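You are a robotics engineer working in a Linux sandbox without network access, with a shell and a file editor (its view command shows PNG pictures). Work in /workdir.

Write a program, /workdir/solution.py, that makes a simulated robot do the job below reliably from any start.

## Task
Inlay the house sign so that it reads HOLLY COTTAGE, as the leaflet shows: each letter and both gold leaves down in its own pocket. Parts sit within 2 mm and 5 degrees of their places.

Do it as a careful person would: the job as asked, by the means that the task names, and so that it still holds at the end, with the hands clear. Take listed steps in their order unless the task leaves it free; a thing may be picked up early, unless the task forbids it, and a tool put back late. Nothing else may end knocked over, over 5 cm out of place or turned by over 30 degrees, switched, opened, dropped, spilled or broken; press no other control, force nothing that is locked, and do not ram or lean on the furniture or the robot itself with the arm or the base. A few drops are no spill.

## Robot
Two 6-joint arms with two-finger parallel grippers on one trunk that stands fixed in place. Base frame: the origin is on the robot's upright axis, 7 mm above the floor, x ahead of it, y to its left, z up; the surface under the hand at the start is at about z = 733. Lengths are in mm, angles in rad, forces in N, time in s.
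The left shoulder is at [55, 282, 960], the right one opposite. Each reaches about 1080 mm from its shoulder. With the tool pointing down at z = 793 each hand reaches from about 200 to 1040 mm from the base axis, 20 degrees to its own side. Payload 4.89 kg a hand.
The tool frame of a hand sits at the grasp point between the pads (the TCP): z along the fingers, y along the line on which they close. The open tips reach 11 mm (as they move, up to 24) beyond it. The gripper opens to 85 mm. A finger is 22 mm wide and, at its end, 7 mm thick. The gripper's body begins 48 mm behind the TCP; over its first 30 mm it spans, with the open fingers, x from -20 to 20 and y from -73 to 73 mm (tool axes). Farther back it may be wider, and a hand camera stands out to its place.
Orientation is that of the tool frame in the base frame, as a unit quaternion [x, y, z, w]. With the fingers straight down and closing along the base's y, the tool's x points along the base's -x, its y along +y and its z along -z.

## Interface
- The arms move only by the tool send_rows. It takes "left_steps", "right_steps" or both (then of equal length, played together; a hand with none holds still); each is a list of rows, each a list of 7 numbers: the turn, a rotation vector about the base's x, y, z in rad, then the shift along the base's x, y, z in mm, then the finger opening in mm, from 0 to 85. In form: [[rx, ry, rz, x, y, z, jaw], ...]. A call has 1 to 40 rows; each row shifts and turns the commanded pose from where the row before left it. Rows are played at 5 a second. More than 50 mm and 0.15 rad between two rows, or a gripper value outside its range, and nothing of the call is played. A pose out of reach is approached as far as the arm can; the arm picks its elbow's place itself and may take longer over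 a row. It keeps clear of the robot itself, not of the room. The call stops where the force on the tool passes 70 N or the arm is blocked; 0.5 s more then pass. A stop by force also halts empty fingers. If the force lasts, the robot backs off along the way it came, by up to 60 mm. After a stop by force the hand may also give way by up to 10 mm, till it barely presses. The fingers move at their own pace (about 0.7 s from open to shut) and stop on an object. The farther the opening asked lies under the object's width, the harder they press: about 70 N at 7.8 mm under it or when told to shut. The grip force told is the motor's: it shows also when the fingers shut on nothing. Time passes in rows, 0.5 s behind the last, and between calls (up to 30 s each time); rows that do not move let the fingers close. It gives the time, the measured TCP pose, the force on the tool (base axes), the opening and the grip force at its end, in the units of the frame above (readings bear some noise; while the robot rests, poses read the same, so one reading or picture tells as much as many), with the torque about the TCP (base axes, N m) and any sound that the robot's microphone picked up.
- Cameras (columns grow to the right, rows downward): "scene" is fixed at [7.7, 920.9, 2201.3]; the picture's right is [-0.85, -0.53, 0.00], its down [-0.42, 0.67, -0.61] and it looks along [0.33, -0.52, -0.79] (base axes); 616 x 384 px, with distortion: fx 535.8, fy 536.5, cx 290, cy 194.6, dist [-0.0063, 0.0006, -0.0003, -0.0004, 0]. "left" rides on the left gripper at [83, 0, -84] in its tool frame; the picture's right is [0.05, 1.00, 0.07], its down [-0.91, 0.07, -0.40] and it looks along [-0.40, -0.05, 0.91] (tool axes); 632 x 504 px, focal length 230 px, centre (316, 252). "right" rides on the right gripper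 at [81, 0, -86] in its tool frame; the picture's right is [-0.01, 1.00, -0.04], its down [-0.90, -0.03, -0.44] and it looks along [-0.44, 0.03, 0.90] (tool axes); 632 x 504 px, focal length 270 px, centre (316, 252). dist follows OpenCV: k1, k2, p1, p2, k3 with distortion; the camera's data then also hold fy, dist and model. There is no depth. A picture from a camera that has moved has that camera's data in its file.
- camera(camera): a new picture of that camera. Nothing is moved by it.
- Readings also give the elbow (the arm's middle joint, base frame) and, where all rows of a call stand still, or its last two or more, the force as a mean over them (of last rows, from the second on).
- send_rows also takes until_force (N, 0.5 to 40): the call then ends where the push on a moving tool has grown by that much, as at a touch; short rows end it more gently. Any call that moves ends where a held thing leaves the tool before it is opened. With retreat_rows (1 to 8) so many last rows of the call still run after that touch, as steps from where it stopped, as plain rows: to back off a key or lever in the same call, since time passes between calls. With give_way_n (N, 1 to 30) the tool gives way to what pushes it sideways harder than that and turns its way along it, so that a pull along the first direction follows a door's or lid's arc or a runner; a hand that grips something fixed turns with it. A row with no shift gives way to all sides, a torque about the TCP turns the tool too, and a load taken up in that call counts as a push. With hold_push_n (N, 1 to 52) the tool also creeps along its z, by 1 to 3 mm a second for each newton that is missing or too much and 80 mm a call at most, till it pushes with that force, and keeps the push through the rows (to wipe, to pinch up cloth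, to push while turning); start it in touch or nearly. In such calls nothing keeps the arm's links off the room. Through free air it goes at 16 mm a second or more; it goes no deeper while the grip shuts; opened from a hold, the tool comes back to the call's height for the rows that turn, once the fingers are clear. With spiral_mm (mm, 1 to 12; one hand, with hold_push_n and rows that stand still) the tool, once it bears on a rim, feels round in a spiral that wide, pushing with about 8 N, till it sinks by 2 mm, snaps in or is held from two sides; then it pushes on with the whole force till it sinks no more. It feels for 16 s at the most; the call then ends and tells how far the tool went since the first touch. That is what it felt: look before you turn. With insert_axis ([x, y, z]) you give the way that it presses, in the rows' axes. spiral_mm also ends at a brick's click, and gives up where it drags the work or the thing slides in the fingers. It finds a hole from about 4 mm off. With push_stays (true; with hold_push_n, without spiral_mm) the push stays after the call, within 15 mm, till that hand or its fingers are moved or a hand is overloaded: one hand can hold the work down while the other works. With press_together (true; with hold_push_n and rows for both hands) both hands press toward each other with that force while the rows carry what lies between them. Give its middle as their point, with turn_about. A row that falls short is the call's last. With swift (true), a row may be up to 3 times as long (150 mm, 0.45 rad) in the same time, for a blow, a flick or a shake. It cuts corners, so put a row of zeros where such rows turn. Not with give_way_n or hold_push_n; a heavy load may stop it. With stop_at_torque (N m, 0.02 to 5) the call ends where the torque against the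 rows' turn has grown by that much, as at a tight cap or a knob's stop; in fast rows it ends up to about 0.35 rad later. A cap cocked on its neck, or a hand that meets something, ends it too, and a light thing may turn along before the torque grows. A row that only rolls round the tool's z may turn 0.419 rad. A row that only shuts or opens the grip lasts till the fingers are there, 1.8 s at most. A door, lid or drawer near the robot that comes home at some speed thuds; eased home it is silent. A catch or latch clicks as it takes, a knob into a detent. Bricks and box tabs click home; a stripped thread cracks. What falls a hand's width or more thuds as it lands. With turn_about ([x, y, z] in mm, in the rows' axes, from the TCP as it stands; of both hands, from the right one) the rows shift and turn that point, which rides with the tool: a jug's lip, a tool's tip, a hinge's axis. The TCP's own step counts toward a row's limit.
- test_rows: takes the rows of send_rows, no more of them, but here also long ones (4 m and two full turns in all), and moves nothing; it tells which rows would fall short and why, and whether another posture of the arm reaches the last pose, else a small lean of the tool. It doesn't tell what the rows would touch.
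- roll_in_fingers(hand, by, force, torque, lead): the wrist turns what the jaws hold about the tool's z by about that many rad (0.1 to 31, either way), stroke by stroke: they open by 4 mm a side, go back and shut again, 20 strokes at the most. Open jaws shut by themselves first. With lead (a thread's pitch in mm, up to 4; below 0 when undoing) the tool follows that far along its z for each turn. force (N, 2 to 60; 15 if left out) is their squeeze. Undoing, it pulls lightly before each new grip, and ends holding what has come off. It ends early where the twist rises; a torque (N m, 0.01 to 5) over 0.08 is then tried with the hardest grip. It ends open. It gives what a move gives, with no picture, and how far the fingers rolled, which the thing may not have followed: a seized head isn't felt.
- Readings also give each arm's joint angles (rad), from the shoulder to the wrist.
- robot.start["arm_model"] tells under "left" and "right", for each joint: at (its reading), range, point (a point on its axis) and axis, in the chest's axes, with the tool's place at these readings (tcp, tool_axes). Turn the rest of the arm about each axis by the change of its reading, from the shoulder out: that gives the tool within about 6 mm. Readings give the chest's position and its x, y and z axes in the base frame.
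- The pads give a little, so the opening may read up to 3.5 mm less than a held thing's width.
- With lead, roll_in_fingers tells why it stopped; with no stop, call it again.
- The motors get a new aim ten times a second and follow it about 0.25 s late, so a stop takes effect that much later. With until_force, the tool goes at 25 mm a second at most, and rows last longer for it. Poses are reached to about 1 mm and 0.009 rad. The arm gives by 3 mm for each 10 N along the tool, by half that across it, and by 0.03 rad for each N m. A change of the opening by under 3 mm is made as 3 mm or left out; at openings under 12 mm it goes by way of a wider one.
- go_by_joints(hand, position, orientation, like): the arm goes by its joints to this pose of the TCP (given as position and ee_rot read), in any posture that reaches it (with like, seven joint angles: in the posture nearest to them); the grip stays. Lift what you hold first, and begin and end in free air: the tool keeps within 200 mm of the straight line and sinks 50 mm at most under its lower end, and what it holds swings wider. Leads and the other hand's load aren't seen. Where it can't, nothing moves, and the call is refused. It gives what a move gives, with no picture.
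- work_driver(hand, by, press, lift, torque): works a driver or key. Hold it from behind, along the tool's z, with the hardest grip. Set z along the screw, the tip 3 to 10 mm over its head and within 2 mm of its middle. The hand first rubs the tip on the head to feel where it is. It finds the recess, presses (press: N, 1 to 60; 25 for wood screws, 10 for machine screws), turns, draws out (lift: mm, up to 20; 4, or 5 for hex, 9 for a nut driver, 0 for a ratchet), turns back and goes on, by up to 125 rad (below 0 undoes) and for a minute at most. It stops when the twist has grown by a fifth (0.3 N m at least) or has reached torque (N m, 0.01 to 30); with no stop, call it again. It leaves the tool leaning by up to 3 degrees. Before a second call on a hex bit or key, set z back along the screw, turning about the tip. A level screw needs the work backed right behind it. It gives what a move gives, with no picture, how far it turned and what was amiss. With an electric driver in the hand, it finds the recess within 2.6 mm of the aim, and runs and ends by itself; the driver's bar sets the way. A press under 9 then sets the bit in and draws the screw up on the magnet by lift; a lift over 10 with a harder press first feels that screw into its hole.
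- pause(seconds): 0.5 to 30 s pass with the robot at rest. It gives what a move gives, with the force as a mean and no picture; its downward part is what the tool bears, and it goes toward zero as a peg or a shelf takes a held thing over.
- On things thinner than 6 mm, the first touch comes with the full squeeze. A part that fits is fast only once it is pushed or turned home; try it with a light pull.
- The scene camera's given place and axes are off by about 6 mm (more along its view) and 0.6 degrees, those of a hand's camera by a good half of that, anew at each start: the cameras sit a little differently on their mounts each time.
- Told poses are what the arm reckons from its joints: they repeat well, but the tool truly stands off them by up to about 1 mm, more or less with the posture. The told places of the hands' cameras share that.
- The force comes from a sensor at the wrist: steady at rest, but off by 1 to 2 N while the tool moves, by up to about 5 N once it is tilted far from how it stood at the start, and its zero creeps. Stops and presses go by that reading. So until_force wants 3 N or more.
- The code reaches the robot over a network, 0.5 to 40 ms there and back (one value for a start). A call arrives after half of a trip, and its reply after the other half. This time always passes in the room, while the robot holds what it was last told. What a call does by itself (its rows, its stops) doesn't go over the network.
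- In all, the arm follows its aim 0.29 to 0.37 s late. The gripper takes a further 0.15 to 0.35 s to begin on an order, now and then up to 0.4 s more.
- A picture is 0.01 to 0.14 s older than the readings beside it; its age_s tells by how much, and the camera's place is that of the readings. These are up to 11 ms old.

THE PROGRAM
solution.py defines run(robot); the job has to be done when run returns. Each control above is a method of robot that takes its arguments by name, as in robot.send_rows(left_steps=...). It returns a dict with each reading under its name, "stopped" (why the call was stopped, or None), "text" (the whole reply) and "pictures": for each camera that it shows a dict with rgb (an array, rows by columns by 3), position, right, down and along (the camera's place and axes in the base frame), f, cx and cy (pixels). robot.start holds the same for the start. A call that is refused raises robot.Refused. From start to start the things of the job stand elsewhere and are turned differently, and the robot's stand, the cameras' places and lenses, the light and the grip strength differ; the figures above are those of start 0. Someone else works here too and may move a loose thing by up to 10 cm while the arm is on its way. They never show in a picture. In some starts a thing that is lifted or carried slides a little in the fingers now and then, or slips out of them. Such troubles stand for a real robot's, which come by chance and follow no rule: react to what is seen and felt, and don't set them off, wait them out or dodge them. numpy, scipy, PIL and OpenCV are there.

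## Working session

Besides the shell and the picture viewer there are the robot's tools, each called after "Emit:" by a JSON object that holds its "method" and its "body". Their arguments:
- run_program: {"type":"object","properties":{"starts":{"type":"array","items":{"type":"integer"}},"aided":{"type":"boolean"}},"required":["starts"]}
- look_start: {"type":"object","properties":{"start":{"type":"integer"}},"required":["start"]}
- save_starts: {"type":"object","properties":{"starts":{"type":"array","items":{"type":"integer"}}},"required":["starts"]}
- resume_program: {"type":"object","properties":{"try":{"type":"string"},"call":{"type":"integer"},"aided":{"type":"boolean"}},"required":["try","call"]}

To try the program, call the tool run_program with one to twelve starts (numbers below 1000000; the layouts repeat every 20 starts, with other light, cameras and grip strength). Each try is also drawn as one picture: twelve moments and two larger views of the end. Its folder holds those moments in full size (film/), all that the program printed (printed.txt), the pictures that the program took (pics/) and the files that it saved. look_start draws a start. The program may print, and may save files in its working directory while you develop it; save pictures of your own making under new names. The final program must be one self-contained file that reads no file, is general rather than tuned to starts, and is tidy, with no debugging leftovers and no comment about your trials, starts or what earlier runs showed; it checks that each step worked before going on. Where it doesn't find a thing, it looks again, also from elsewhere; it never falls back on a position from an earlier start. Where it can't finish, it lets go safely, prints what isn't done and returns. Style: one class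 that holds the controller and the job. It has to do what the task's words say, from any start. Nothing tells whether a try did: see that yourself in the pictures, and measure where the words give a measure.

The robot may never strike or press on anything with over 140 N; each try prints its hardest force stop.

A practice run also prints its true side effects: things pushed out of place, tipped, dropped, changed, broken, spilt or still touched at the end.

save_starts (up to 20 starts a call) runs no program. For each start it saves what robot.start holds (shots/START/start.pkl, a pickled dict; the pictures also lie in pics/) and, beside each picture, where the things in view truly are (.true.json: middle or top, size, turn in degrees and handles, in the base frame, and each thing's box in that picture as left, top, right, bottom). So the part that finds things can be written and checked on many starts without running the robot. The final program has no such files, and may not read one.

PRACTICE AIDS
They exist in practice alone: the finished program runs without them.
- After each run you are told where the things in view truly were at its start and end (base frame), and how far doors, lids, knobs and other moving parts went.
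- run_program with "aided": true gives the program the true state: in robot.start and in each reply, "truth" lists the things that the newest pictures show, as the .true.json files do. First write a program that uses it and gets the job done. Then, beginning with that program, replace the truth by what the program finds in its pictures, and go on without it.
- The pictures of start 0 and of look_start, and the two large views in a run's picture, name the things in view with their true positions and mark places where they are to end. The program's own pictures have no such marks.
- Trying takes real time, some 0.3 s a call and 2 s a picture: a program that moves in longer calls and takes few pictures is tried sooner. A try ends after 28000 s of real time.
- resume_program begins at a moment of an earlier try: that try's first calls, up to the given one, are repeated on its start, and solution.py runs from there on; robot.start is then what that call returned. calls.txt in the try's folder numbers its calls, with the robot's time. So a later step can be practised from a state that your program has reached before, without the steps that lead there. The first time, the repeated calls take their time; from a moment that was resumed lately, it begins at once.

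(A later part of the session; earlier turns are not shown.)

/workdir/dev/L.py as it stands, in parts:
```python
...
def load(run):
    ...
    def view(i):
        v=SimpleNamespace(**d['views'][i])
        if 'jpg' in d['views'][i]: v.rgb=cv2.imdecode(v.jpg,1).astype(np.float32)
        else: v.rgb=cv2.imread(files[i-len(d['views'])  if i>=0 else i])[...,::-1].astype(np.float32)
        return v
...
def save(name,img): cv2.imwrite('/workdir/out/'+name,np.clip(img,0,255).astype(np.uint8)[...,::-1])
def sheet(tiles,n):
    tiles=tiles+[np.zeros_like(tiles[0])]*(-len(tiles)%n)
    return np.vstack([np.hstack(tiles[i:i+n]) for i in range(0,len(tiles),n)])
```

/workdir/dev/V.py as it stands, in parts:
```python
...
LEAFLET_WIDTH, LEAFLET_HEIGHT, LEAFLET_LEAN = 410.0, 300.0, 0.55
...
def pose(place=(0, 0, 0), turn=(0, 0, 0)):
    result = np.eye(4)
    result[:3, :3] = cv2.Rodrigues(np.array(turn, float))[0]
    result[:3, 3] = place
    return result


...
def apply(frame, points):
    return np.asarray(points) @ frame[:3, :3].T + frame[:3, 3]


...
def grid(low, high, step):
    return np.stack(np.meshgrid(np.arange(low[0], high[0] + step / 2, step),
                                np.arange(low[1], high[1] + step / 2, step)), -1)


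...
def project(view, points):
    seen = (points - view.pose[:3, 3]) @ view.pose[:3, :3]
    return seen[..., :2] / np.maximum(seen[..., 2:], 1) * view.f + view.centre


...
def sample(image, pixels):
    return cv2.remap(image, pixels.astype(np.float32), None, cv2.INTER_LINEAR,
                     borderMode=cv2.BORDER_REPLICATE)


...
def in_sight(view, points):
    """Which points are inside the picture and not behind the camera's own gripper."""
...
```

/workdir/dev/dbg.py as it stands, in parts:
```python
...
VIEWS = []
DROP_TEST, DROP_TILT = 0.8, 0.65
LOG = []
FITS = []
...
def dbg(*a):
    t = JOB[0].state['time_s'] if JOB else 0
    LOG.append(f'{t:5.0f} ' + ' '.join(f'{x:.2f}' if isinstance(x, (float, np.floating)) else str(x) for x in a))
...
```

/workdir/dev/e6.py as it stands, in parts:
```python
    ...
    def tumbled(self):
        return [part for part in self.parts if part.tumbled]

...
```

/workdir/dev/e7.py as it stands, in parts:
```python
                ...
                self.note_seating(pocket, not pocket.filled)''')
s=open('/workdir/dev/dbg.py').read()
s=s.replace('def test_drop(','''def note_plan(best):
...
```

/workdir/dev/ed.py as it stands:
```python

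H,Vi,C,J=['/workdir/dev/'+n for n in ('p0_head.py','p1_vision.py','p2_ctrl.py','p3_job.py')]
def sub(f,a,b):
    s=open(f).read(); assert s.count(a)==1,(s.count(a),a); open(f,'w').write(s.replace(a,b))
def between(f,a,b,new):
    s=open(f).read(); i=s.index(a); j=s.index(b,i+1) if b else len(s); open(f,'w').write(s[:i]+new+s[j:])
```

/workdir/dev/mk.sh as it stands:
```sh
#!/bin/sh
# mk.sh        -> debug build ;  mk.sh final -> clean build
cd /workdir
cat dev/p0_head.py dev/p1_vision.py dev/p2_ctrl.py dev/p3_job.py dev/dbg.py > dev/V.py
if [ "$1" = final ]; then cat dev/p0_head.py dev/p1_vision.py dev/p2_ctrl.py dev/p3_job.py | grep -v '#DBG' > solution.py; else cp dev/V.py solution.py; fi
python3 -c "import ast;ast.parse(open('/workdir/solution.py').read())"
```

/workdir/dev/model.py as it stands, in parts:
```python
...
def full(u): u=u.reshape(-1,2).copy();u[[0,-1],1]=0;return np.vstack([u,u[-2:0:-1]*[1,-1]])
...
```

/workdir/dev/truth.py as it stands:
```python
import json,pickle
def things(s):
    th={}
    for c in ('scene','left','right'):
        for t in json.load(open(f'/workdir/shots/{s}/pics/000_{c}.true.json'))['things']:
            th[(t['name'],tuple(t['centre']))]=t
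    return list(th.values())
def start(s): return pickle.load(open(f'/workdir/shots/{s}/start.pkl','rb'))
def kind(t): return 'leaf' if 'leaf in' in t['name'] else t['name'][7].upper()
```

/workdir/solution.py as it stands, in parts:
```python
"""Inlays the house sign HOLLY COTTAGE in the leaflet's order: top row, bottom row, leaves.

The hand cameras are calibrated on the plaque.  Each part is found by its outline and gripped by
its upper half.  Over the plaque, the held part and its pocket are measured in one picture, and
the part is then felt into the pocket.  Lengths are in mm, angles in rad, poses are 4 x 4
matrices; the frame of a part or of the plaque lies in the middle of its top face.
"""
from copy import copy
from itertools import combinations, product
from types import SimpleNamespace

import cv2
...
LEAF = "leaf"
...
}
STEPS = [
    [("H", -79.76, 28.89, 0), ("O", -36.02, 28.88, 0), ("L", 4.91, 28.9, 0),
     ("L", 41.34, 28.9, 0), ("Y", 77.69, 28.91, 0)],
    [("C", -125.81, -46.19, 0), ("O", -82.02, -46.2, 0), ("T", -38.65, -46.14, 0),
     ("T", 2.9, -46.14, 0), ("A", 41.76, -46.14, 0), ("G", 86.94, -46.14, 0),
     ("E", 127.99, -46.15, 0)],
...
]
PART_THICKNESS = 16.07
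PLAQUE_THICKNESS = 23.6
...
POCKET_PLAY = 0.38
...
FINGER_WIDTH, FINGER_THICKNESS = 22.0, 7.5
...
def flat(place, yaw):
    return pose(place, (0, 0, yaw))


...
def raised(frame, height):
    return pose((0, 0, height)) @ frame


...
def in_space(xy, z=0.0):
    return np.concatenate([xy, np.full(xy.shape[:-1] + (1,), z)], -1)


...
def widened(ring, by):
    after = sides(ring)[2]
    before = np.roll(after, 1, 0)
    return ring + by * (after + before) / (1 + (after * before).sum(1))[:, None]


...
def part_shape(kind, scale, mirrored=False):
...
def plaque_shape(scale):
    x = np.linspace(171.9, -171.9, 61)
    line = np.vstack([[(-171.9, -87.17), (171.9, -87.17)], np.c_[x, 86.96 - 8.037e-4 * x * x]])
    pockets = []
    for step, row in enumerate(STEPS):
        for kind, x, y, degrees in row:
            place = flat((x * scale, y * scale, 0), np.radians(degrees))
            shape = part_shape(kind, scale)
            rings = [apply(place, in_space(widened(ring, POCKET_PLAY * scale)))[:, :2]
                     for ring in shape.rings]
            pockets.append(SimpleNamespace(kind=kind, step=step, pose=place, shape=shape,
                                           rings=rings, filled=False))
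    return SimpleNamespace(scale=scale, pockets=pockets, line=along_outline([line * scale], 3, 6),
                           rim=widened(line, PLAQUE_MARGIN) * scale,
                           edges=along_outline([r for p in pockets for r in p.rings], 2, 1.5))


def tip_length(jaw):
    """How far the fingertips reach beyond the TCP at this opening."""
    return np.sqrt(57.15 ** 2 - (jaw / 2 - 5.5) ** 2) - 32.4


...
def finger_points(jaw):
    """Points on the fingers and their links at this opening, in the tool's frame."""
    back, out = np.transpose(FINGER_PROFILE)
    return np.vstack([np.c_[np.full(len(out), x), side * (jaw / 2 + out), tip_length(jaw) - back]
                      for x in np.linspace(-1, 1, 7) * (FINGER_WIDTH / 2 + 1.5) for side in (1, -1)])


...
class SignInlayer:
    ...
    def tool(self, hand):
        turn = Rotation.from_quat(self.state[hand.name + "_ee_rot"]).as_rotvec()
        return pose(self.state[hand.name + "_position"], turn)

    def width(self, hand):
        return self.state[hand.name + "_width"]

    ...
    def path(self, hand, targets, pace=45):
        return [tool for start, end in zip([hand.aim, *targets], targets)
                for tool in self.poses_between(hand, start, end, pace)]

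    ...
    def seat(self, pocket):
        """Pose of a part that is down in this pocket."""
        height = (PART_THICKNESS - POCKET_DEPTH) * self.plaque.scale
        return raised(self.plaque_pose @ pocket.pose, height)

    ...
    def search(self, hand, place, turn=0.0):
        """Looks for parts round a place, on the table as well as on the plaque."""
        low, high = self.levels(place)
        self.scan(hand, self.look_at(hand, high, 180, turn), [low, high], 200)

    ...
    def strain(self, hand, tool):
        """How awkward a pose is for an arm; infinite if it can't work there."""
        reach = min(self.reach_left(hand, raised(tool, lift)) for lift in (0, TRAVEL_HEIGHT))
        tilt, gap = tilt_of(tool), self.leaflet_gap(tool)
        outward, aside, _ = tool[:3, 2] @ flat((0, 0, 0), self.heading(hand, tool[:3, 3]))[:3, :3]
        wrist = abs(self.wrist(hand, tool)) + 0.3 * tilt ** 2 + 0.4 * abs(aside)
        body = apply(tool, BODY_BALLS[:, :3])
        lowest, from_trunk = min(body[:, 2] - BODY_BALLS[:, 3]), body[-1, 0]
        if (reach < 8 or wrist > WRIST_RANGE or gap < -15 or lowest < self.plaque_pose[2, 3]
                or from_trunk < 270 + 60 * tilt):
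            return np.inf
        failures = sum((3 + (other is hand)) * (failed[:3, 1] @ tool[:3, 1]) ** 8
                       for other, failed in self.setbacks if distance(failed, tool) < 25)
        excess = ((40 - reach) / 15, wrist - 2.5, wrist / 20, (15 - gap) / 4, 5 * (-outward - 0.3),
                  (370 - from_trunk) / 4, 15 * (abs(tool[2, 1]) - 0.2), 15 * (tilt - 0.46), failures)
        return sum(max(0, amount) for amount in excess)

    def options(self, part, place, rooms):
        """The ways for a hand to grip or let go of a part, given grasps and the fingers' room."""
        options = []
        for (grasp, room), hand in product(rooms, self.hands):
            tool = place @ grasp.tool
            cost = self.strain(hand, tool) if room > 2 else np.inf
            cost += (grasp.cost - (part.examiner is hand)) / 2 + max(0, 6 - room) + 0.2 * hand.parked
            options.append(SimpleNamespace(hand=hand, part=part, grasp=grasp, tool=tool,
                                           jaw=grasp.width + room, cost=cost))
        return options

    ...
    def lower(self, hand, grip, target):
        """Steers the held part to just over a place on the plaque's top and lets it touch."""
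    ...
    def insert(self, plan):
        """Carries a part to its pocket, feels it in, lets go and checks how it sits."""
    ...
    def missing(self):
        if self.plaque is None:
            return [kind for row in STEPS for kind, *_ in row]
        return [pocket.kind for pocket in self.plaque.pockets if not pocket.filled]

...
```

```bash
cd /workdir; sed -n 441,860p dev/p1_vision.py
```

```text
            wood = np.percentile(green / (red + 1), 25)
            paint = (green - wood * red) / (green.mean(1)[:, None] + 10)
            place, weight = nearest_peaks(slope(paint), steps, reach, 0.05)
            sightings.append((view, rims, pixels + across * place[:, None], across, 0.6 * weight))
        frame, miss = align(frame, sightings, guess, spread, 0.45 * reach)
    found = (abs(miss) < 0.8) & (np.concatenate([s[4] for s in sightings]) > 0.2)
    return frame, found.mean()


def find_plaque(view, z, scales):
    """Searches a whole picture for the plaque near height z: (quality, pose, scale)."""
    step, half = 4.0, 54
    ground = in_space(grid((100, -750), (1250, 750), step), z)

    def pattern(image):
        return cv2.GaussianBlur(image, (0, 0), 0.8) - cv2.GaussianBlur(image, (0, 0), 4)

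    colours = sample(cv2.GaussianBlur(view.rgb, (0, 0), 0.8), project(view, ground))
    green = (colours[..., 1] - colours[..., 0]) / (colours[..., 1] + colours[..., 0] + 30)
    picture = (np.tanh(pattern(green) / 0.04) * in_sight(view, ground)).astype(np.float32)
    matches = []
    for scale in scales:
        plaque = plaque_shape(scale)
        rings = [plaque.rim] + [ring for pocket in plaque.pockets for ring in pocket.rings]
        for yaw in np.radians(np.arange(0, 360, 4)):
            turn = flat((0, 0, 0), yaw)[:2, :2]
            mask = filled([ring @ turn.T / step + half for ring in rings], (2 * half + 1,) * 2)
            template = pattern(mask.astype(np.float32))
            _, score, _, (x, y) = cv2.minMaxLoc(cv2.matchTemplate(picture, template, cv2.TM_CCORR))
            matches.append((score / norm(template), flat(ground[y + half, x + half], yaw), plaque))
    fits = []
    for _, guess, plaque in sorted(matches, key=lambda match: -match[0])[:3]:
        frame, quality = fit_plaque(view, plaque, guess, (50, 50, 50, 0.01, 0.01, 1),
                                    (9, 6, 6, 4, 2.5, 1.5))
        fits.append((quality, frame, plaque.scale))
    return max(fits, key=lambda fit: fit[0])


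def adjust_camera(sightings, guess, level=None):
    """Makes sightings of the plaque agree with each other and with its felt height.

    Gives the correction of the camera's told pose, the plaque's pose, the factor on its size,
    and the misfit that is left, as a multiple of the usual scatter.
    """
    def misses(x):
        rows = [x[:6] / (3, 3, 6, 0.007, 0.007, 0.007), [(x[8] - (level or x[8])) / 0.05]]
        for told, seen in filter(None, sightings):
            resized = pose(seen[:3, 3] * (x[10] - 1)) @ seen
            rows.append(offset(flat(x[6:9], x[9]), told @ pose(x[:3], x[3:6]) @ resized)
                        / (0.2, 0.2, 0.2, 0.001, 0.001, 0.001))
        return np.concatenate(rows)

    fit = least_squares(misses, np.r_[np.zeros(6), guess[:3, 3], yaw_of(guess), 1], x_scale="jac")
    x = fit.x
    return pose(x[:3], x[3:6]), flat(x[6:9], x[9]), x[10], np.sqrt(np.mean(fit.fun ** 2))


# ---------------------------------------------------------------------------------- the parts

def unhidden(shape, eye, points):
    """Which points on a part's surface the part itself doesn't hide from an eye in its frame."""
    rays = (eye - points) / norm(eye - points, axis=1)[:, None]
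    passed = points + rays * np.arange(2.5, 50, 2.5)[:, None, None]
    between_faces = abs(passed[..., 2] + shape.thickness / 2) < shape.thickness / 2
    return ~(covers(shape, passed) & between_faces).any(0)


def all_edges(shape, eye):
    """Points and directions of all edges of a part that show from an eye in its frame."""
    points = [shape.points, shape.points - (0, 0, shape.thickness)]
    directions = [tangents(shape.normals)] * 2
    for ring in shape.rings:
        along, _, outward = sides(ring)
        facing = ((eye[:2] - ring) * outward).sum(1) > 0
        sharp = (along * np.roll(along, 1, 0)).sum(1) < 0.75
        corners = ring[sharp | (facing != np.roll(facing, 1))]
        for z in np.arange(1, shape.thickness - 1):
            points.append(in_space(corners, -z))
            directions.append(in_space(0 * corners, 1.0))
    points, directions = np.vstack(points), np.vstack(directions)
    showing = unhidden(shape, eye, points)
    return points[showing], directions[showing]


def clear_edges(view, shape, frame, state):
    """Points and directions of the edges to go by for a part that is lying, held or tumbled."""
    eye = apply(inv(frame), view.pose[:3, 3])
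    if state == "tumbled":
        return all_edges(shape, eye)
    top, base, along = shape.points, shape.points - (0, 0, shape.thickness), tangents(shape.normals)
    pixels, across, _ = cross_sections(view, frame, top, along, np.zeros(1))
    wall = ((project(view, apply(frame, base)) - pixels) * across).sum(1)
    # A side wall that shows as a thin strip blurs both of its edges.
    clear = (wall < 0.3) | (wall > 3.5)
    low = (wall > 3.5) & (state == "held" and unhidden(shape, eye, base))
    return np.vstack([top[clear], base[low]]), np.vstack([along[clear], along[low]])


def fit_part(views, shape, guess, spread, reaches=(4, 3, 2, 1.5), state="lying"):
    """Fits a part's outline to one or more pictures."""
    frame = guess
    for reach in reaches:
        steps = np.arange(-reach - 3, reach + 3.1, 0.5)
        sightings = []
        for view in views:
            points, directions = clear_edges(view, shape, frame, state)
            pixels, across, colours = cross_sections(view, frame, points, directions, steps)
            keep = in_sight(view, apply(frame, points)) | (state == "held")
            bright = colours.mean(2).max(1)[:, None] + 10
            place, weight = nearest_peaks(norm(slope(colours), axis=2) / bright, steps, reach, 0.1)
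            edges = pixels + across * place[:, None]
            sightings.append((view, points[keep], edges[keep], across[keep], weight[keep]))
        frame, miss = align(frame, sightings, guess, spread, 0.35 * reach,
                            swell=1e-3 if state == "tumbled" else 0.15)
    weight = np.concatenate([s[4] for s in sightings])
    found = np.exp(-0.5 * (miss / 0.5) ** 2) * np.minimum(1, weight / 0.35)
    quality = found.sum() / max(len(found), 0.5 * len(views) * len(shape.points))
    return SimpleNamespace(kind=shape.kind, shape=shape, pose=frame, quality=quality, views=views,
                           examiner=None, awkward=state == "tumbled")


def fit_held_part(view, shape, expected):
    """Fits the part between the fingers, which may have slid along the pads."""
    fits = [fit_part([view], shape, expected, IN_PLANE, (3, 2, 1.5), "held")]
    for ahead, down in product(np.arange(-10, 10.1, 2), (0, 3, 6)):
        guess = pose(ahead * view.tool[:3, 0] * (1, 1, 0) - (0, 0, down)) @ expected
        fit = fit_part([view], shape, guess, IN_PLANE, (3, 2, 1.5), "held")
        moved = norm(project(view, fit.pose[:3, 3]) - project(view, fits[0].pose[:3, 3])) > 2
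        if moved and fit.quality > fits[0].quality + 0.1:
            fits.append(fit)
    return max(fits, key=lambda fit: fit.quality)


def splat(places, values):
    """Spreads values at places, given in mm, over a template."""
    at = places[:, :2] / TEMPLATE_STEP + TEMPLATE_HALF
    columns, lines = (np.clip(1 - abs(at[:, k, None] - np.arange(2 * TEMPLATE_HALF + 1)), 0, 1)
                      for k in (0, 1))
    return (lines.T * values) @ columns


def edge_template(points, directions, blank):
    """A pattern that asks for edges at some points and for none at others."""
    angle = 2 * np.arctan2(directions[:, 1], directions[:, 0])
    layers = [splat(points, -wave(angle) / len(points)) for wave in (np.cos, np.sin)]
    return np.ravel(layers + [splat(blank, -0.6 / max(1, len(blank)))]).astype(np.float32)


def edge_field(colours):
    """Direction, as cosine and sine of twice the angle, and presence of edges in a picture."""
    top = np.log(colours + 25)
    gx, gy = cv2.Scharr(top, -1, 1, 0) / 32, cv2.Scharr(top, -1, 0, 1) / 32
    xx, yy, xy = (gx * gx).sum(2), (gy * gy).sum(2), (gx * gy).sum(2)
    return np.stack([layer / (xx + yy + faint ** 2)
                     for layer, faint in ((xx - yy, 0.05), (2 * xy, 0.05), (xx + yy, 0.08))])


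def template_matches(view, surface, patterns, least, most):
    """Compares patterns with a picture that is laid on a grid of points.

    Gives, for each of the best places, the score of each pattern and the point where it is reached.
    """
    pixels_per_step = TEMPLATE_STEP * view.f / (view.pose[2, 3] - surface[..., 2].mean())
    smooth = cv2.GaussianBlur(view.rgb, (0, 0), max(0.5, 0.3 * pixels_per_step))
    visible = in_sight(view, surface)
    field = edge_field(sample(smooth, project(view, surface))) * visible
    middle = (len(surface) - 1) / 2
    inner = norm(np.indices(visible.shape) - middle, axis=0) < middle - TEMPLATE_HALF - 1
    cells = np.argwhere(visible & inner & (cv2.blur(field[2], (25, 25)) > 0.07))
    windows = sliding_window_view(field, (3,) + (2 * TEMPLATE_HALF + 1,) * 2)[0]

    def scores_at(chunk):
        patches = windows[chunk[:, 0] - TEMPLATE_HALF, chunk[:, 1] - TEMPLATE_HALF]
        return patches.reshape(len(chunk), -1) @ patterns.T

    best = np.zeros(visible.shape, np.float32)
    for first in range(0, len(cells), 2000):
        chunk = cells[first:first + 2000]
        best[chunk[:, 0], chunk[:, 1]] = scores_at(chunk).max(1)
    peaks = np.argwhere((best == maximum_filter(best, 7)) & (best > least))
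    for peak in sorted(peaks, key=lambda cell: -best[tuple(cell)])[:most]:
        near = cells[abs(cells - peak).max(1) <= 3]
        scores = scores_at(near)
        yield scores.max(0), surface[tuple(near[scores.argmax(0)].T)]


def part_templates(shapes):
    """Edge patterns of all shapes lying flat at all turns, as rows of one matrix."""
    rows, labels = [], []
    for shape in shapes:
        for yaw in np.radians(np.arange(0, 180 if shape.kind == "O" else 360, 7.5)):
            rows.append(edge_template(*(apply(flat((0, 0, 0), yaw), vectors) for vectors in
                                        (shape.points, tangents(shape.normals), shape.face))))
            labels.append((shape, yaw))
    return np.array(rows), labels


def find_parts(view, templates, centre, radius):
    """Fits of all that looks like a flat part within a radius of a point and about as high."""
    patterns, labels = templates
    extent = radius + TEMPLATE_HALF * TEMPLATE_STEP
    ground = in_space(grid(centre[:2] - extent, centre[:2] + extent, TEMPLATE_STEP), centre[2])
    reach = 1.5 + TEMPLATE_STEP * view.f // (view.pose[2, 3] - centre[2])
    fits = []
    for scores, places in template_matches(view, ground, patterns, 0.27, 70):
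        tried = []
        for index in np.argsort(-scores)[:12]:
            shape, yaw = labels[index]
            if scores[index] < 0.8 * scores.max() or len(tried) == 4:
                break
            if any(shape is other and abs(wrap(yaw - turn)) < 0.5 for other, turn in tried):
                continue
            tried.append((shape, yaw))
            fit = fit_part([view], shape, flat(places[index], yaw), LYING, (reach, 2, 1.5, 1.5))
            fit.match = scores[index]
            fits.append(fit)
    return [fit for fit in fits if fit.quality > 0.8]


def attitude_templates(shape):
    """Edge patterns of a part seen from above in all attitudes, and the attitudes."""
    rows, attitudes = [], []
    for polar in np.radians(np.arange(0, 181, 15)):
        for azimuth in np.linspace(0, 2 * np.pi, 1 + int(25 * np.sin(polar)), endpoint=False):
            tipped = (pose(turn=polar * flat((0, 0, 0), azimuth)[:3, 0])
                      @ pose((0, 0, shape.thickness / 2)))
            points, directions = all_edges(shape, apply(inv(tipped), (0, 0, 220)))
            for yaw in np.radians(np.arange(0, 360, 10)):
                attitude = flat((0, 0, 0), yaw) @ tipped
                rows.append(edge_template(apply(attitude, points),
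                                          directions @ attitude[:3, :3].T, points[:0]))
                attitudes.append(attitude)
    return np.array(rows), attitudes


def evidence(view, kind, wood):
    """For each pixel, the direction of an edge there and whether it has the part's colour."""
    smooth = cv2.GaussianBlur(view.rgb, (0, 0), 1.0)
    return np.dstack([*edge_field(smooth)[:2], suits(kind, hues(smooth) - wood, gloss=0.5)])


def support(view, shape, frame, shifts):
    """How well a picture bears out a part's edges, and its colour, at these shifts of its pose."""
    points, directions = all_edges(shape, apply(inv(frame), view.pose[:3, 3]))
    x, y = cross_sections(view, frame, points, directions, np.zeros(1))[1].T
    edges, inside = (sample(view.evidence, project(view, apply(frame, group) + shifts[:, None]))
                     for group in (points, shape.body[::19]))
    seen = in_sight(view, frame[:3, 3] + shifts)
    return seen * np.stack([(edges[..., 0] * (x * x - y * y) + edges[..., 1] * 2 * x * y).mean(1),
                            inside[..., 2].mean(1) - 1])


def has_room(bodies, heights):
    """Which of these sets of points don't reach deep into the relief."""
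    return (bodies[..., 2] < heights(bodies) - 6).mean(1) < 0.1


def attitude_guesses(view, others, shape, templates, centre, radius, heights):
    """Poses that one picture suggests near a point, rated and set at a distance by the others."""
    def facing(direction, start):
        return pose(turn=Rotation.align_vectors([direction], [start[:3, 2]])[0].as_rotvec()) @ start

    patterns, attitudes = templates
    eye = view.pose[:3, 3]
    axes = facing(eye - centre, np.eye(4))
    extent = radius + TEMPLATE_HALF * TEMPLATE_STEP
    # On a stereographic grid each part shows as it does to a camera that is aimed straight at it.
    chart = grid((-extent, -extent), (extent, extent), TEMPLATE_STEP) / norm(eye - centre)
    rays = apply(axes, np.dstack([chart, (chart ** 2).sum(-1) / 4 - 1]))
    ground = eye + rays * (centre[2] - eye[2]) / np.minimum(rays[..., 2:], -0.05)
    for scores, places in template_matches(view, ground, patterns, 0.2, 150):
        for index in np.argsort(-scores)[:12]:
            ray = (eye - places[index]) / (eye[2] - centre[2])
            frame = pose(places[index]) @ facing(ray, axes) @ attitudes[index]
            shifts = np.arange(-28, 28.1, 2)[:, None] * ray
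            shifts = shifts[has_room(apply(frame, shape.body[::19]) + shifts[:, None], heights)]
            if len(shifts):
                rating = sum(support(other, shape, frame, shifts) for other in [view, *others])
                rating = (1, 0.6) @ rating
                yield rating.max(), pose(shifts[rating.argmax()]) @ frame


def find_tumbled(views, lost, centre, radius, wood, heights):
    """The best fit of a lost part in any attitude near a point; the first picture is from above."""
    def best_fits(sources, place, within):
        guesses = [guess for view in sources for guess in attitude_guesses(
            view, [other for other in views if other is not view], shape, templates, place, within,
            heights)]
        for _, guess in sorted(guesses, key=lambda guess: -guess[0])[:30]:
            fit = fit_part(views, shape, guess, COCKED, (5, 4, 3, 2, 1.5), "tumbled")
            if has_room(apply(fit.pose, shape.body[None, ::19]), heights):
                fit.quality += 0.5 * np.mean([support(view, shape, fit.pose, np.zeros((1, 3)))[1]
                                              for view in views])
                yield fit

    shape = lost.shape
    templates = attitude_templates(shape)
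    for view in views:
        view.evidence = evidence(view, shape.kind, wood)
    fits, places = list(best_fits(views[:1], centre, radius)), []
    for fit in sorted(fits, key=lambda fit: -fit.quality):
        place = middle_of(fit)
        if len(places) < 3 and all(norm(place - other) > 25 for other in places):
            places.append(place)
            fits += best_fits(views[1:], place, 18)
    FITS[:] = sorted(fits, key=lambda fit: -fit.quality)  #DBG
    # Of the attitudes that look alike, the one nearest to the last known is the most likely.
    return max(fits, key=lambda fit: fit.quality - 0.01 * norm(offset(lost.pose, fit.pose)[3:]),
               default=None)


def middle_of(part):
    return apply(part.pose, (0, 0, -part.shape.thickness / 2))


def relief(centre, floor, plaque_rim, plaque_top, parts):
    """Height of the scene near a point, as a function of a two-dimensional array of points."""
    half = 250
    corner = centre[:2] - half
    heights = np.full((2 * half, 2 * half), floor, np.float32)
    heights[filled([plaque_rim - corner], heights.shape) > 0] = plaque_top
    for part in parts:
        body = apply(part.pose, part.shape.body)
        x, y = np.clip(np.round(body[:, :2] - corner), 0, 2 * half - 1).astype(int).T
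        np.maximum.at(heights, (y, x), body[:, 2])
    heights = cv2.dilate(heights, np.ones((3, 3)))
    return lambda points: sample(heights, points[..., :2] - corner)


def overlap(a, b):
    """Whether two fits claim the same space, so that only one of them can be a part."""
    if not 14 < distance(a.pose, b.pose) < 50:
        return distance(a.pose, b.pose) < 50
    face = apply(inv(a.pose) @ b.pose, b.shape.face)
    hull = cv2.convexHull(a.shape.rings[0].astype(np.float32))[:, 0]
    inside = sample(filled([(hull + 30) * 2], a.shape.solid.shape), (face[None, :, :2] + 30) * 2)
    return inside.mean() > 0.2


def distinct(fits):
    """The best of each group of fits that claim the same space."""
    parts = []
    for fit in sorted(fits, key=lambda fit: -fit.quality - 0.5 * fit.match):
        if not any(overlap(part, fit) for part in parts):
            parts.append(fit)
    return parts


# ---------------------------------------------------------------------------------- the table

def table_colour(view, plaque_rim, z):
    """Logarithm of the table's colour round the plaque, or None if it isn't in view."""
    ring = np.vstack([along_outline([widened(plaque_rim, by)], 5)[0] for by in (30, 45)])
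    ring = (ring + (0, 0, z))[in_sight(view, ring + (0, 0, z))]
    if len(ring) < 100:
        return None
    colours = np.log(sample(view.rgb, project(view, ring)[None])[0] + 10)
    low, high = np.percentile(colours.sum(1), (45, 75))
    return np.median(colours[(colours.sum(1) >= low) & (colours.sum(1) <= high)], 0)


def bare_table(view, ground, colour):
    """Mask over a grid on the table of where a picture shows it bare."""
    top = np.log(sample(cv2.GaussianBlur(view.rgb, (0, 0), 1.2), project(view, ground)) + 10)
    light = (top - colour).mean(2)
    tint = cv2.blur(top - colour - light[..., None], (3, 3))
    rough = abs(top - cv2.GaussianBlur(top, (0, 0), 2)).max(2)
    return (abs(light) < 0.6) & (abs(tint).max(2) < 0.12) & (rough < 0.06)


def triangulate(views):
    """Points in space of the features that two of these pictures have in common."""
    sift, matcher, features, points = cv2.SIFT_create(contrastThreshold=0.025), cv2.BFMatcher(), [], []
    for view in views:
        keys, looks = sift.detectAndCompute(view.rgb[..., 0].astype(np.uint8), None)
        if len(keys) > 10:
            pixels = np.array([key.pt for key in keys])
            rays = in_space((pixels - view.centre) / view.f, 1.0) @ view.pose[:3, :3].T
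            features.append((view.pose[:3, 3], rays / norm(rays, axis=1)[:, None], looks))
    for (eye, rays, looks), (other_eye, other_rays, other_looks) in combinations(features, 2):
        pairs = np.array([(match.queryIdx, match.trainIdx, match.distance < 280)
                          for best in matcher.knnMatch(looks, other_looks, 2) for match in best])
        a, b, base = rays[pairs[:, 0]], other_rays[pairs[:, 1]], other_eye - eye
        cosine = (a * b).sum(1)
        depth = (a @ base - cosine * (b @ base)) / (1.000001 - cosine ** 2)
        met = eye + a * depth[:, None]
        miss = norm(np.cross(met - other_eye, b), axis=1)
        points.append(met[(pairs[:, 2] > 0) & (miss < 2.5) & (cosine < 0.99) & (depth > 100)])
    return np.vstack(points + [np.zeros((0, 3))])


def find_leaflet(views, table_height):
    """The leaning leaflet from its print: the middle of its foot, x leading away, and half its width."""
    points = triangulate(views) - (0, 0, table_height)
    points = points[(points[:, 2] > 40) & (points[:, 2] < LEAFLET_HEIGHT) & (points[:, 0] > 400)]
    best, yaw = np.zeros(len(points), bool), 0
    for turn in np.radians(np.arange(-60, 60, 1)):
        depth = points @ (np.cos(turn), np.sin(turn), -LEAFLET_LEAN)
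        counts, edges = np.histogram(depth, np.arange(0, 1400, 2))
        on_sheet = abs(depth - edges[gaussian_filter1d(counts * 1.0, 2).argmax()]) < 7
        if on_sheet.sum() > best.sum():
            best, yaw = on_sheet, turn
    if best.sum() < 40:
        return None
    behind, aside, up = apply(flat((0, 0, 0), -yaw), points[best]).T
    right, left = np.sort(aside)[[2, -3]]
    foot = (np.median(behind - LEAFLET_LEAN * up), (left + right) / 2, table_height)
    return SimpleNamespace(pose=flat((0, 0, 0), yaw) @ pose(foot), half=(left - right) / 2)


def leaflet_gaps(leaflet, points, border):
    """How far points are from the leaflet, taken to be wider than its print by a border."""
    behind, aside, up = apply(inv(leaflet.pose), points).T
    before = (LEAFLET_LEAN * up - behind) / np.hypot(1, LEAFLET_LEAN)
    return np.max([before, abs(aside) - leaflet.half - border, up - LEAFLET_HEIGHT], 0)
```

```bash
cd /workdir; cat dev/L.py; ls runs; ls shots | tr '\n' ' '; sh dev/mk.sh final; awk 'length>100 {print FILENAME": "FNR": "$0}' solution.py; python3 -m pyflakes solution.py; grep -n "\.step\b\|step=" solution.py; sh dev/mk.sh
```

```text
import sys,glob,pickle,json; sys.path.insert(0,'/workdir/dev')
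from V import *
from truth import *
def load(run):
    d=pickle.load(open(f'/workdir/runs/{run}/log.pkl','rb'))
    files=sorted([f for f in glob.glob(f'/workdir/runs/{run}/pics/*.png') if not f.split('/')[-1].startswith('000')],key=lambda f:int(f.split('/')[-1].split('_')[0]))
    d['files']=files
    def view(i):
        v=SimpleNamespace(**d['views'][i])
        if 'jpg' in d['views'][i]: v.rgb=cv2.imdecode(v.jpg,1).astype(np.float32)
        else: v.rgb=cv2.imread(files[i-len(d['views'])  if i>=0 else i])[...,::-1].astype(np.float32)
        return v
    d['view']=view
    return SimpleNamespace(**d)
def draw(img,v,shape,P,col=(0,255,0),k=1,o=(0,0)):
    for r in shape.rings:
        p=(project(v,apply(P,in_space(r)))-o+.5)*k-.5
        cv2.polylines(img,[np.round(p*16).astype(np.int32)],True,col,1,cv2.LINE_AA,4)
def save(name,img): cv2.imwrite('/workdir/out/'+name,np.clip(img,0,255).astype(np.uint8)[...,::-1])
def sheet(tiles,n):
    tiles=tiles+[np.zeros_like(tiles[0])]*(-len(tiles)%n)
    return np.vstack([np.hstack(tiles[i:i+n]) for i in range(0,len(tiles),n)])
002_start0
003_start0
005_start0
006_start2
007_start1
007_start14
007_start6
007_start8
008_start14
008_start8
009_start0
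009_start1
009_start11
009_start13
009_start14
009_start3
009_start5
009_start6
010_start0
010_start13
010_start6
011_start20
011_start25
011_start28
011_start33
011_start36
011_start37
012_start21
012_start24
012_start28
012_start33
012_start34
012_start39
013_start1
013_start39
014_start39
015_start104
015_start107
015_start109
015_start112
016_start115
016_start116
016_start118
016_start122
017_start122
018_start122
0 1 10 11 12 13 14 15 16 17 18 19 2 20 21 22 23 24 25 26 27 28 29 3 30 31 32 33 34 35 36 37 38 39 4 5 6 7 8 9 solution.py: 387:                       for x in np.linspace(-1, 1, 7) * (FINGER_WIDTH / 2 + 1.5) for side in (1, -1)])
solution.py: 952:     sift, matcher, features, points = cv2.SIFT_create(contrastThreshold=0.025), cv2.BFMatcher(), [], []
solution.py: 972:     """The leaning leaflet from its print: the middle of its foot, x leading away, and half its width."""
solution.py: 1455:                   (370 - from_trunk) / 4, 15 * (abs(tool[2, 1]) - 0.2), 15 * (tilt - 0.46), failures)
solution.py: 1464:             cost += (grasp.cost - (part.examiner is hand)) / 2 + max(0, 6 - room) + 0.2 * hand.parked
solution.py: 1726:                 self.lower(hand, grip, pose(2.2 * view.tool[:3, 1]) @ raised(self.seat(pocket), depth))
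282:            pockets.append(SimpleNamespace(kind=kind, step=step, pose=place, shape=shape,
python3.13: No module named pyflakes
```

```bash
cd /workdir/dev; cat > t_lf2.py <<'E'
from L import *
tiles=[]
for run in sys.argv[1:]:
    R=load(run); lf=SimpleNamespace(**R.leaflet)
    g=grid((-230,0),(230,320),1.0)
    P=apply(lf.pose,np.dstack([LEAFLET_LEAN*g[::-1,:,1],-g[...,0],g[::-1,:,1]]))
    best=max(range(min(16,len(R.views))),key=lambda i:(lambda v:in_sight(v,P).mean()-norm(v.pose[:3,3]-P[160,230])/3000)(R.view(i)))
    v=R.view(best); tiles.append(sample(v.rgb,project(v,P)))
save('a.png',sheet(tiles,4))
E
python3 t_lf2.py 016_start115 016_start116 016_start118 016_start122 015_start104 015_start107 015_start109 015_start112 012_start21 012_start33 012_start34 012_start39
```

```text
(no output)
```

View /workdir/out/a.png

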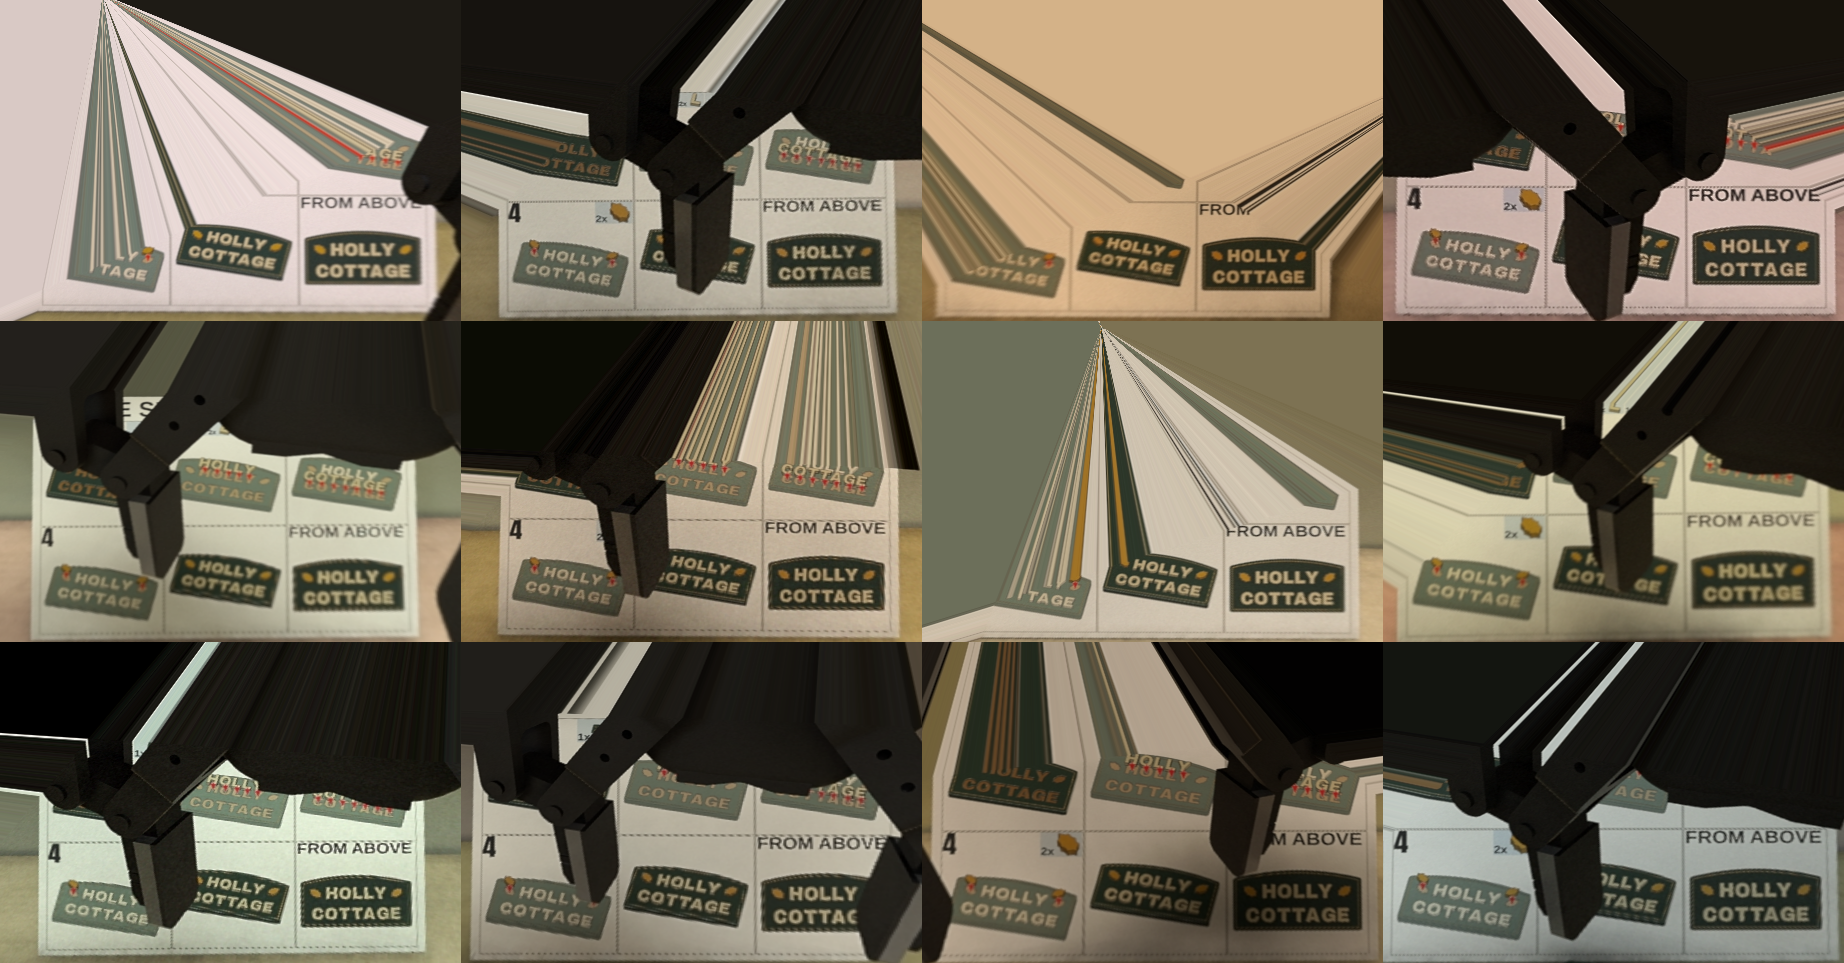

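```bash
cd /workdir/dev; cat > /tmp/e.py <<'E'
import sys; sys.path.insert(0,'/workdir/dev')
from ed import *
sub(Vi,'''    return np.vstack([np.c_[np.full(len(out), x), side * (jaw / 2 + out), tip_length(jaw) - back]
                      for x in np.linspace(-1, 1, 7) * (FINGER_WIDTH / 2 + 1.5) for side in (1, -1)])
''','''    across = np.linspace(-1, 1, 7) * (FINGER_WIDTH / 2 + 1.5)
    return np.vstack([np.c_[np.full(len(out), x), side * (jaw / 2 + out), tip_length(jaw) - back]
                      for x in across for side in (1, -1)])
''')
sub(Vi,'''    sift, matcher, features, points = cv2.SIFT_create(contrastThreshold=0.025), cv2.BFMatcher(), [], []
''','''    sift, matcher = cv2.SIFT_create(contrastThreshold=0.025), cv2.BFMatcher()
    features, points = [], []
''')
sub(Vi,'''    """The leaning leaflet from its print: the middle of its foot, x leading away, and half its width."""''',
'''    """The leaning leaflet's print: the middle of its foot, x leading away, and half its width."""''')
sub(Vi,'''    for step, row in enumerate(STEPS):
        for kind, x, y, degrees in row:
            place = flat((x * scale, y * scale, 0), np.radians(degrees))
            shape = part_shape(kind, scale)
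            rings = [apply(place, in_space(widened(ring, POCKET_PLAY * scale)))[:, :2]
                     for ring in shape.rings]
            pockets.append(SimpleNamespace(kind=kind, step=step, pose=place, shape=shape,
                                           rings=rings, filled=False))
''','''    for kind, x, y, degrees in LAYOUT:
        place = flat((x * scale, y * scale, 0), np.radians(degrees))
        shape = part_shape(kind, scale)
        rings = [apply(place, in_space(widened(ring, POCKET_PLAY * scale)))[:, :2]
                 for ring in shape.rings]
        pockets.append(SimpleNamespace(kind=kind, pose=place, shape=shape, rings=rings,
                                       filled=False))
''')
between(H,'STEPS = [','PART_THICKNESS','''# The pockets in the order in which they are filled: part, x, y and turn in degrees.
LAYOUT = (
    ("H", -79.76, 28.89, 0), ("O", -36.02, 28.88, 0), ("L", 4.91, 28.9, 0),
    ("L", 41.34, 28.9, 0), ("Y", 77.69, 28.91, 0),
    ("C", -125.81, -46.19, 0), ("O", -82.02, -46.2, 0), ("T", -38.65, -46.14, 0),
    ("T", 2.9, -46.14, 0), ("A", 41.76, -46.14, 0), ("G", 86.94, -46.14, 0),
    ("E", 127.99, -46.15, 0),
    (LEAF, -132.22, 28.97, 140), (LEAF, 132.06, 29.0, 40),
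)
''')
sub(J,"[kind for row in STEPS for kind, *_ in row]","[kind for kind, *_ in LAYOUT]")
sub(J,'''        excess = ((40 - reach) / 15, wrist - 2.5, wrist / 20, (15 - gap) / 4, 5 * (-outward - 0.3),
                  (370 - from_trunk) / 4, 15 * (abs(tool[2, 1]) - 0.2), 15 * (tilt - 0.46), failures)
        return sum(max(0, amount) for amount in excess)
''','''        excess = ((40 - reach) / 15, wrist - 2.5, wrist / 20, (15 - gap) / 4, 5 * (-outward - 0.3),
                  (370 - from_trunk) / 4, 15 * (abs(tool[2, 1]) - 0.2), 15 * (tilt - 0.46))
        return failures + sum(max(0, amount) for amount in excess)
''')
sub(J,'''            cost = self.strain(hand, tool) if room > 2 else np.inf
            cost += (grasp.cost - (part.examiner is hand)) / 2 + max(0, 6 - room) + 0.2 * hand.parked
''','''            cost = self.strain(hand, tool) + max(0, 6 - room) if room > 2 else np.inf
            cost += (grasp.cost - (part.examiner is hand)) / 2 + 0.2 * hand.parked
''')
sub(J,'''                self.lower(hand, grip, pose(2.2 * view.tool[:3, 1]) @ raised(self.seat(pocket), depth))
''','''                beside = pose(2.2 * view.tool[:3, 1]) @ self.seat(pocket)
                self.lower(hand, grip, raised(beside, depth))
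''')
between(H,'"""Inlays','from copy','''"""Inlays the house sign HOLLY COTTAGE in the leaflet's order: top row, bottom row, leaves.

The hand cameras are calibrated on the plaque.  Each part is found by its outline and gripped by
its upper half.  Over the plaque, the held part and its pocket are measured in one picture; the
part is then felt into the pocket, and a last picture checks how it sits.  A part that has been
moved or has slipped out is searched for, and laid face up on the table first if it has tumbled.

Lengths are in mm, angles in rad, poses are 4 x 4 matrices; the frame of a part or of the plaque
lies in the middle of its top face.
"""
''')
sub('/workdir/dev/dbg.py','DROP_TEST, DROP_TILT = 0.8, 0.65','DROP_TEST, DROP_TILT = 0.0, 0.65')
E
python3 /tmp/e.py; cat > lint.py <<'E'
import ast,re,collections
s=open('/workdir/solution.py').read(); t=ast.parse(s)
loads=collections.Counter(n.id for n in ast.walk(t) if isinstance(n,ast.Name) and isinstance(n.ctx,ast.Load))
attrs=collections.Counter(n.attr for n in ast.walk(t) if isinstance(n,ast.Attribute) and isinstance(n.ctx,ast.Load))
for n in t.body:
    names=[]
    if isinstance(n,ast.FunctionDef): names=[n.name]
    elif isinstance(n,ast.Assign): names=[x.id for tt in n.targets for x in ast.walk(tt) if isinstance(x,ast.Name)]
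    elif isinstance(n,(ast.Import,ast.ImportFrom)): names=[a.asname or a.name for a in n.names]
    elif isinstance(n,ast.ClassDef):
        for m in n.body:
            if isinstance(m,ast.FunctionDef) and not attrs[m.name]: print('unused method',m.name)
    for x in names:
        if not loads[x]: print('unused',x)
for f in ast.walk(t):
    if isinstance(f,ast.FunctionDef):
        L={n.id for n in ast.walk(f) if isinstance(n,ast.Name) and isinstance(n.ctx,ast.Load)}
        S={n.id for n in ast.walk(f) if isinstance(n,ast.Name) and isinstance(n.ctx,ast.Store)}|{a.arg for a in f.args.args}
        for x in S-L-{'_','self'}: print('unused local',f.name,x)
    if isinstance(f,ast.Call) and getattr(f.func,'id','')=='SimpleNamespace':
        for k in f.keywords:
            if not attrs[k.arg]: print('unused field',k.arg)
for i,l in enumerate(s.split('\n')):
    if len(l)>100 or re.search(r'dbg|DBG|FITS|note_plan|note_hunt|test_drop',l): print(i+1,l)
print(len(s.split('\n')),'lines')
E
cd ..; sh dev/mk.sh final; python3 dev/lint.py; sh dev/mk.sh
```

```text
unused cKDTree
unused method __init__
1841 lines
```

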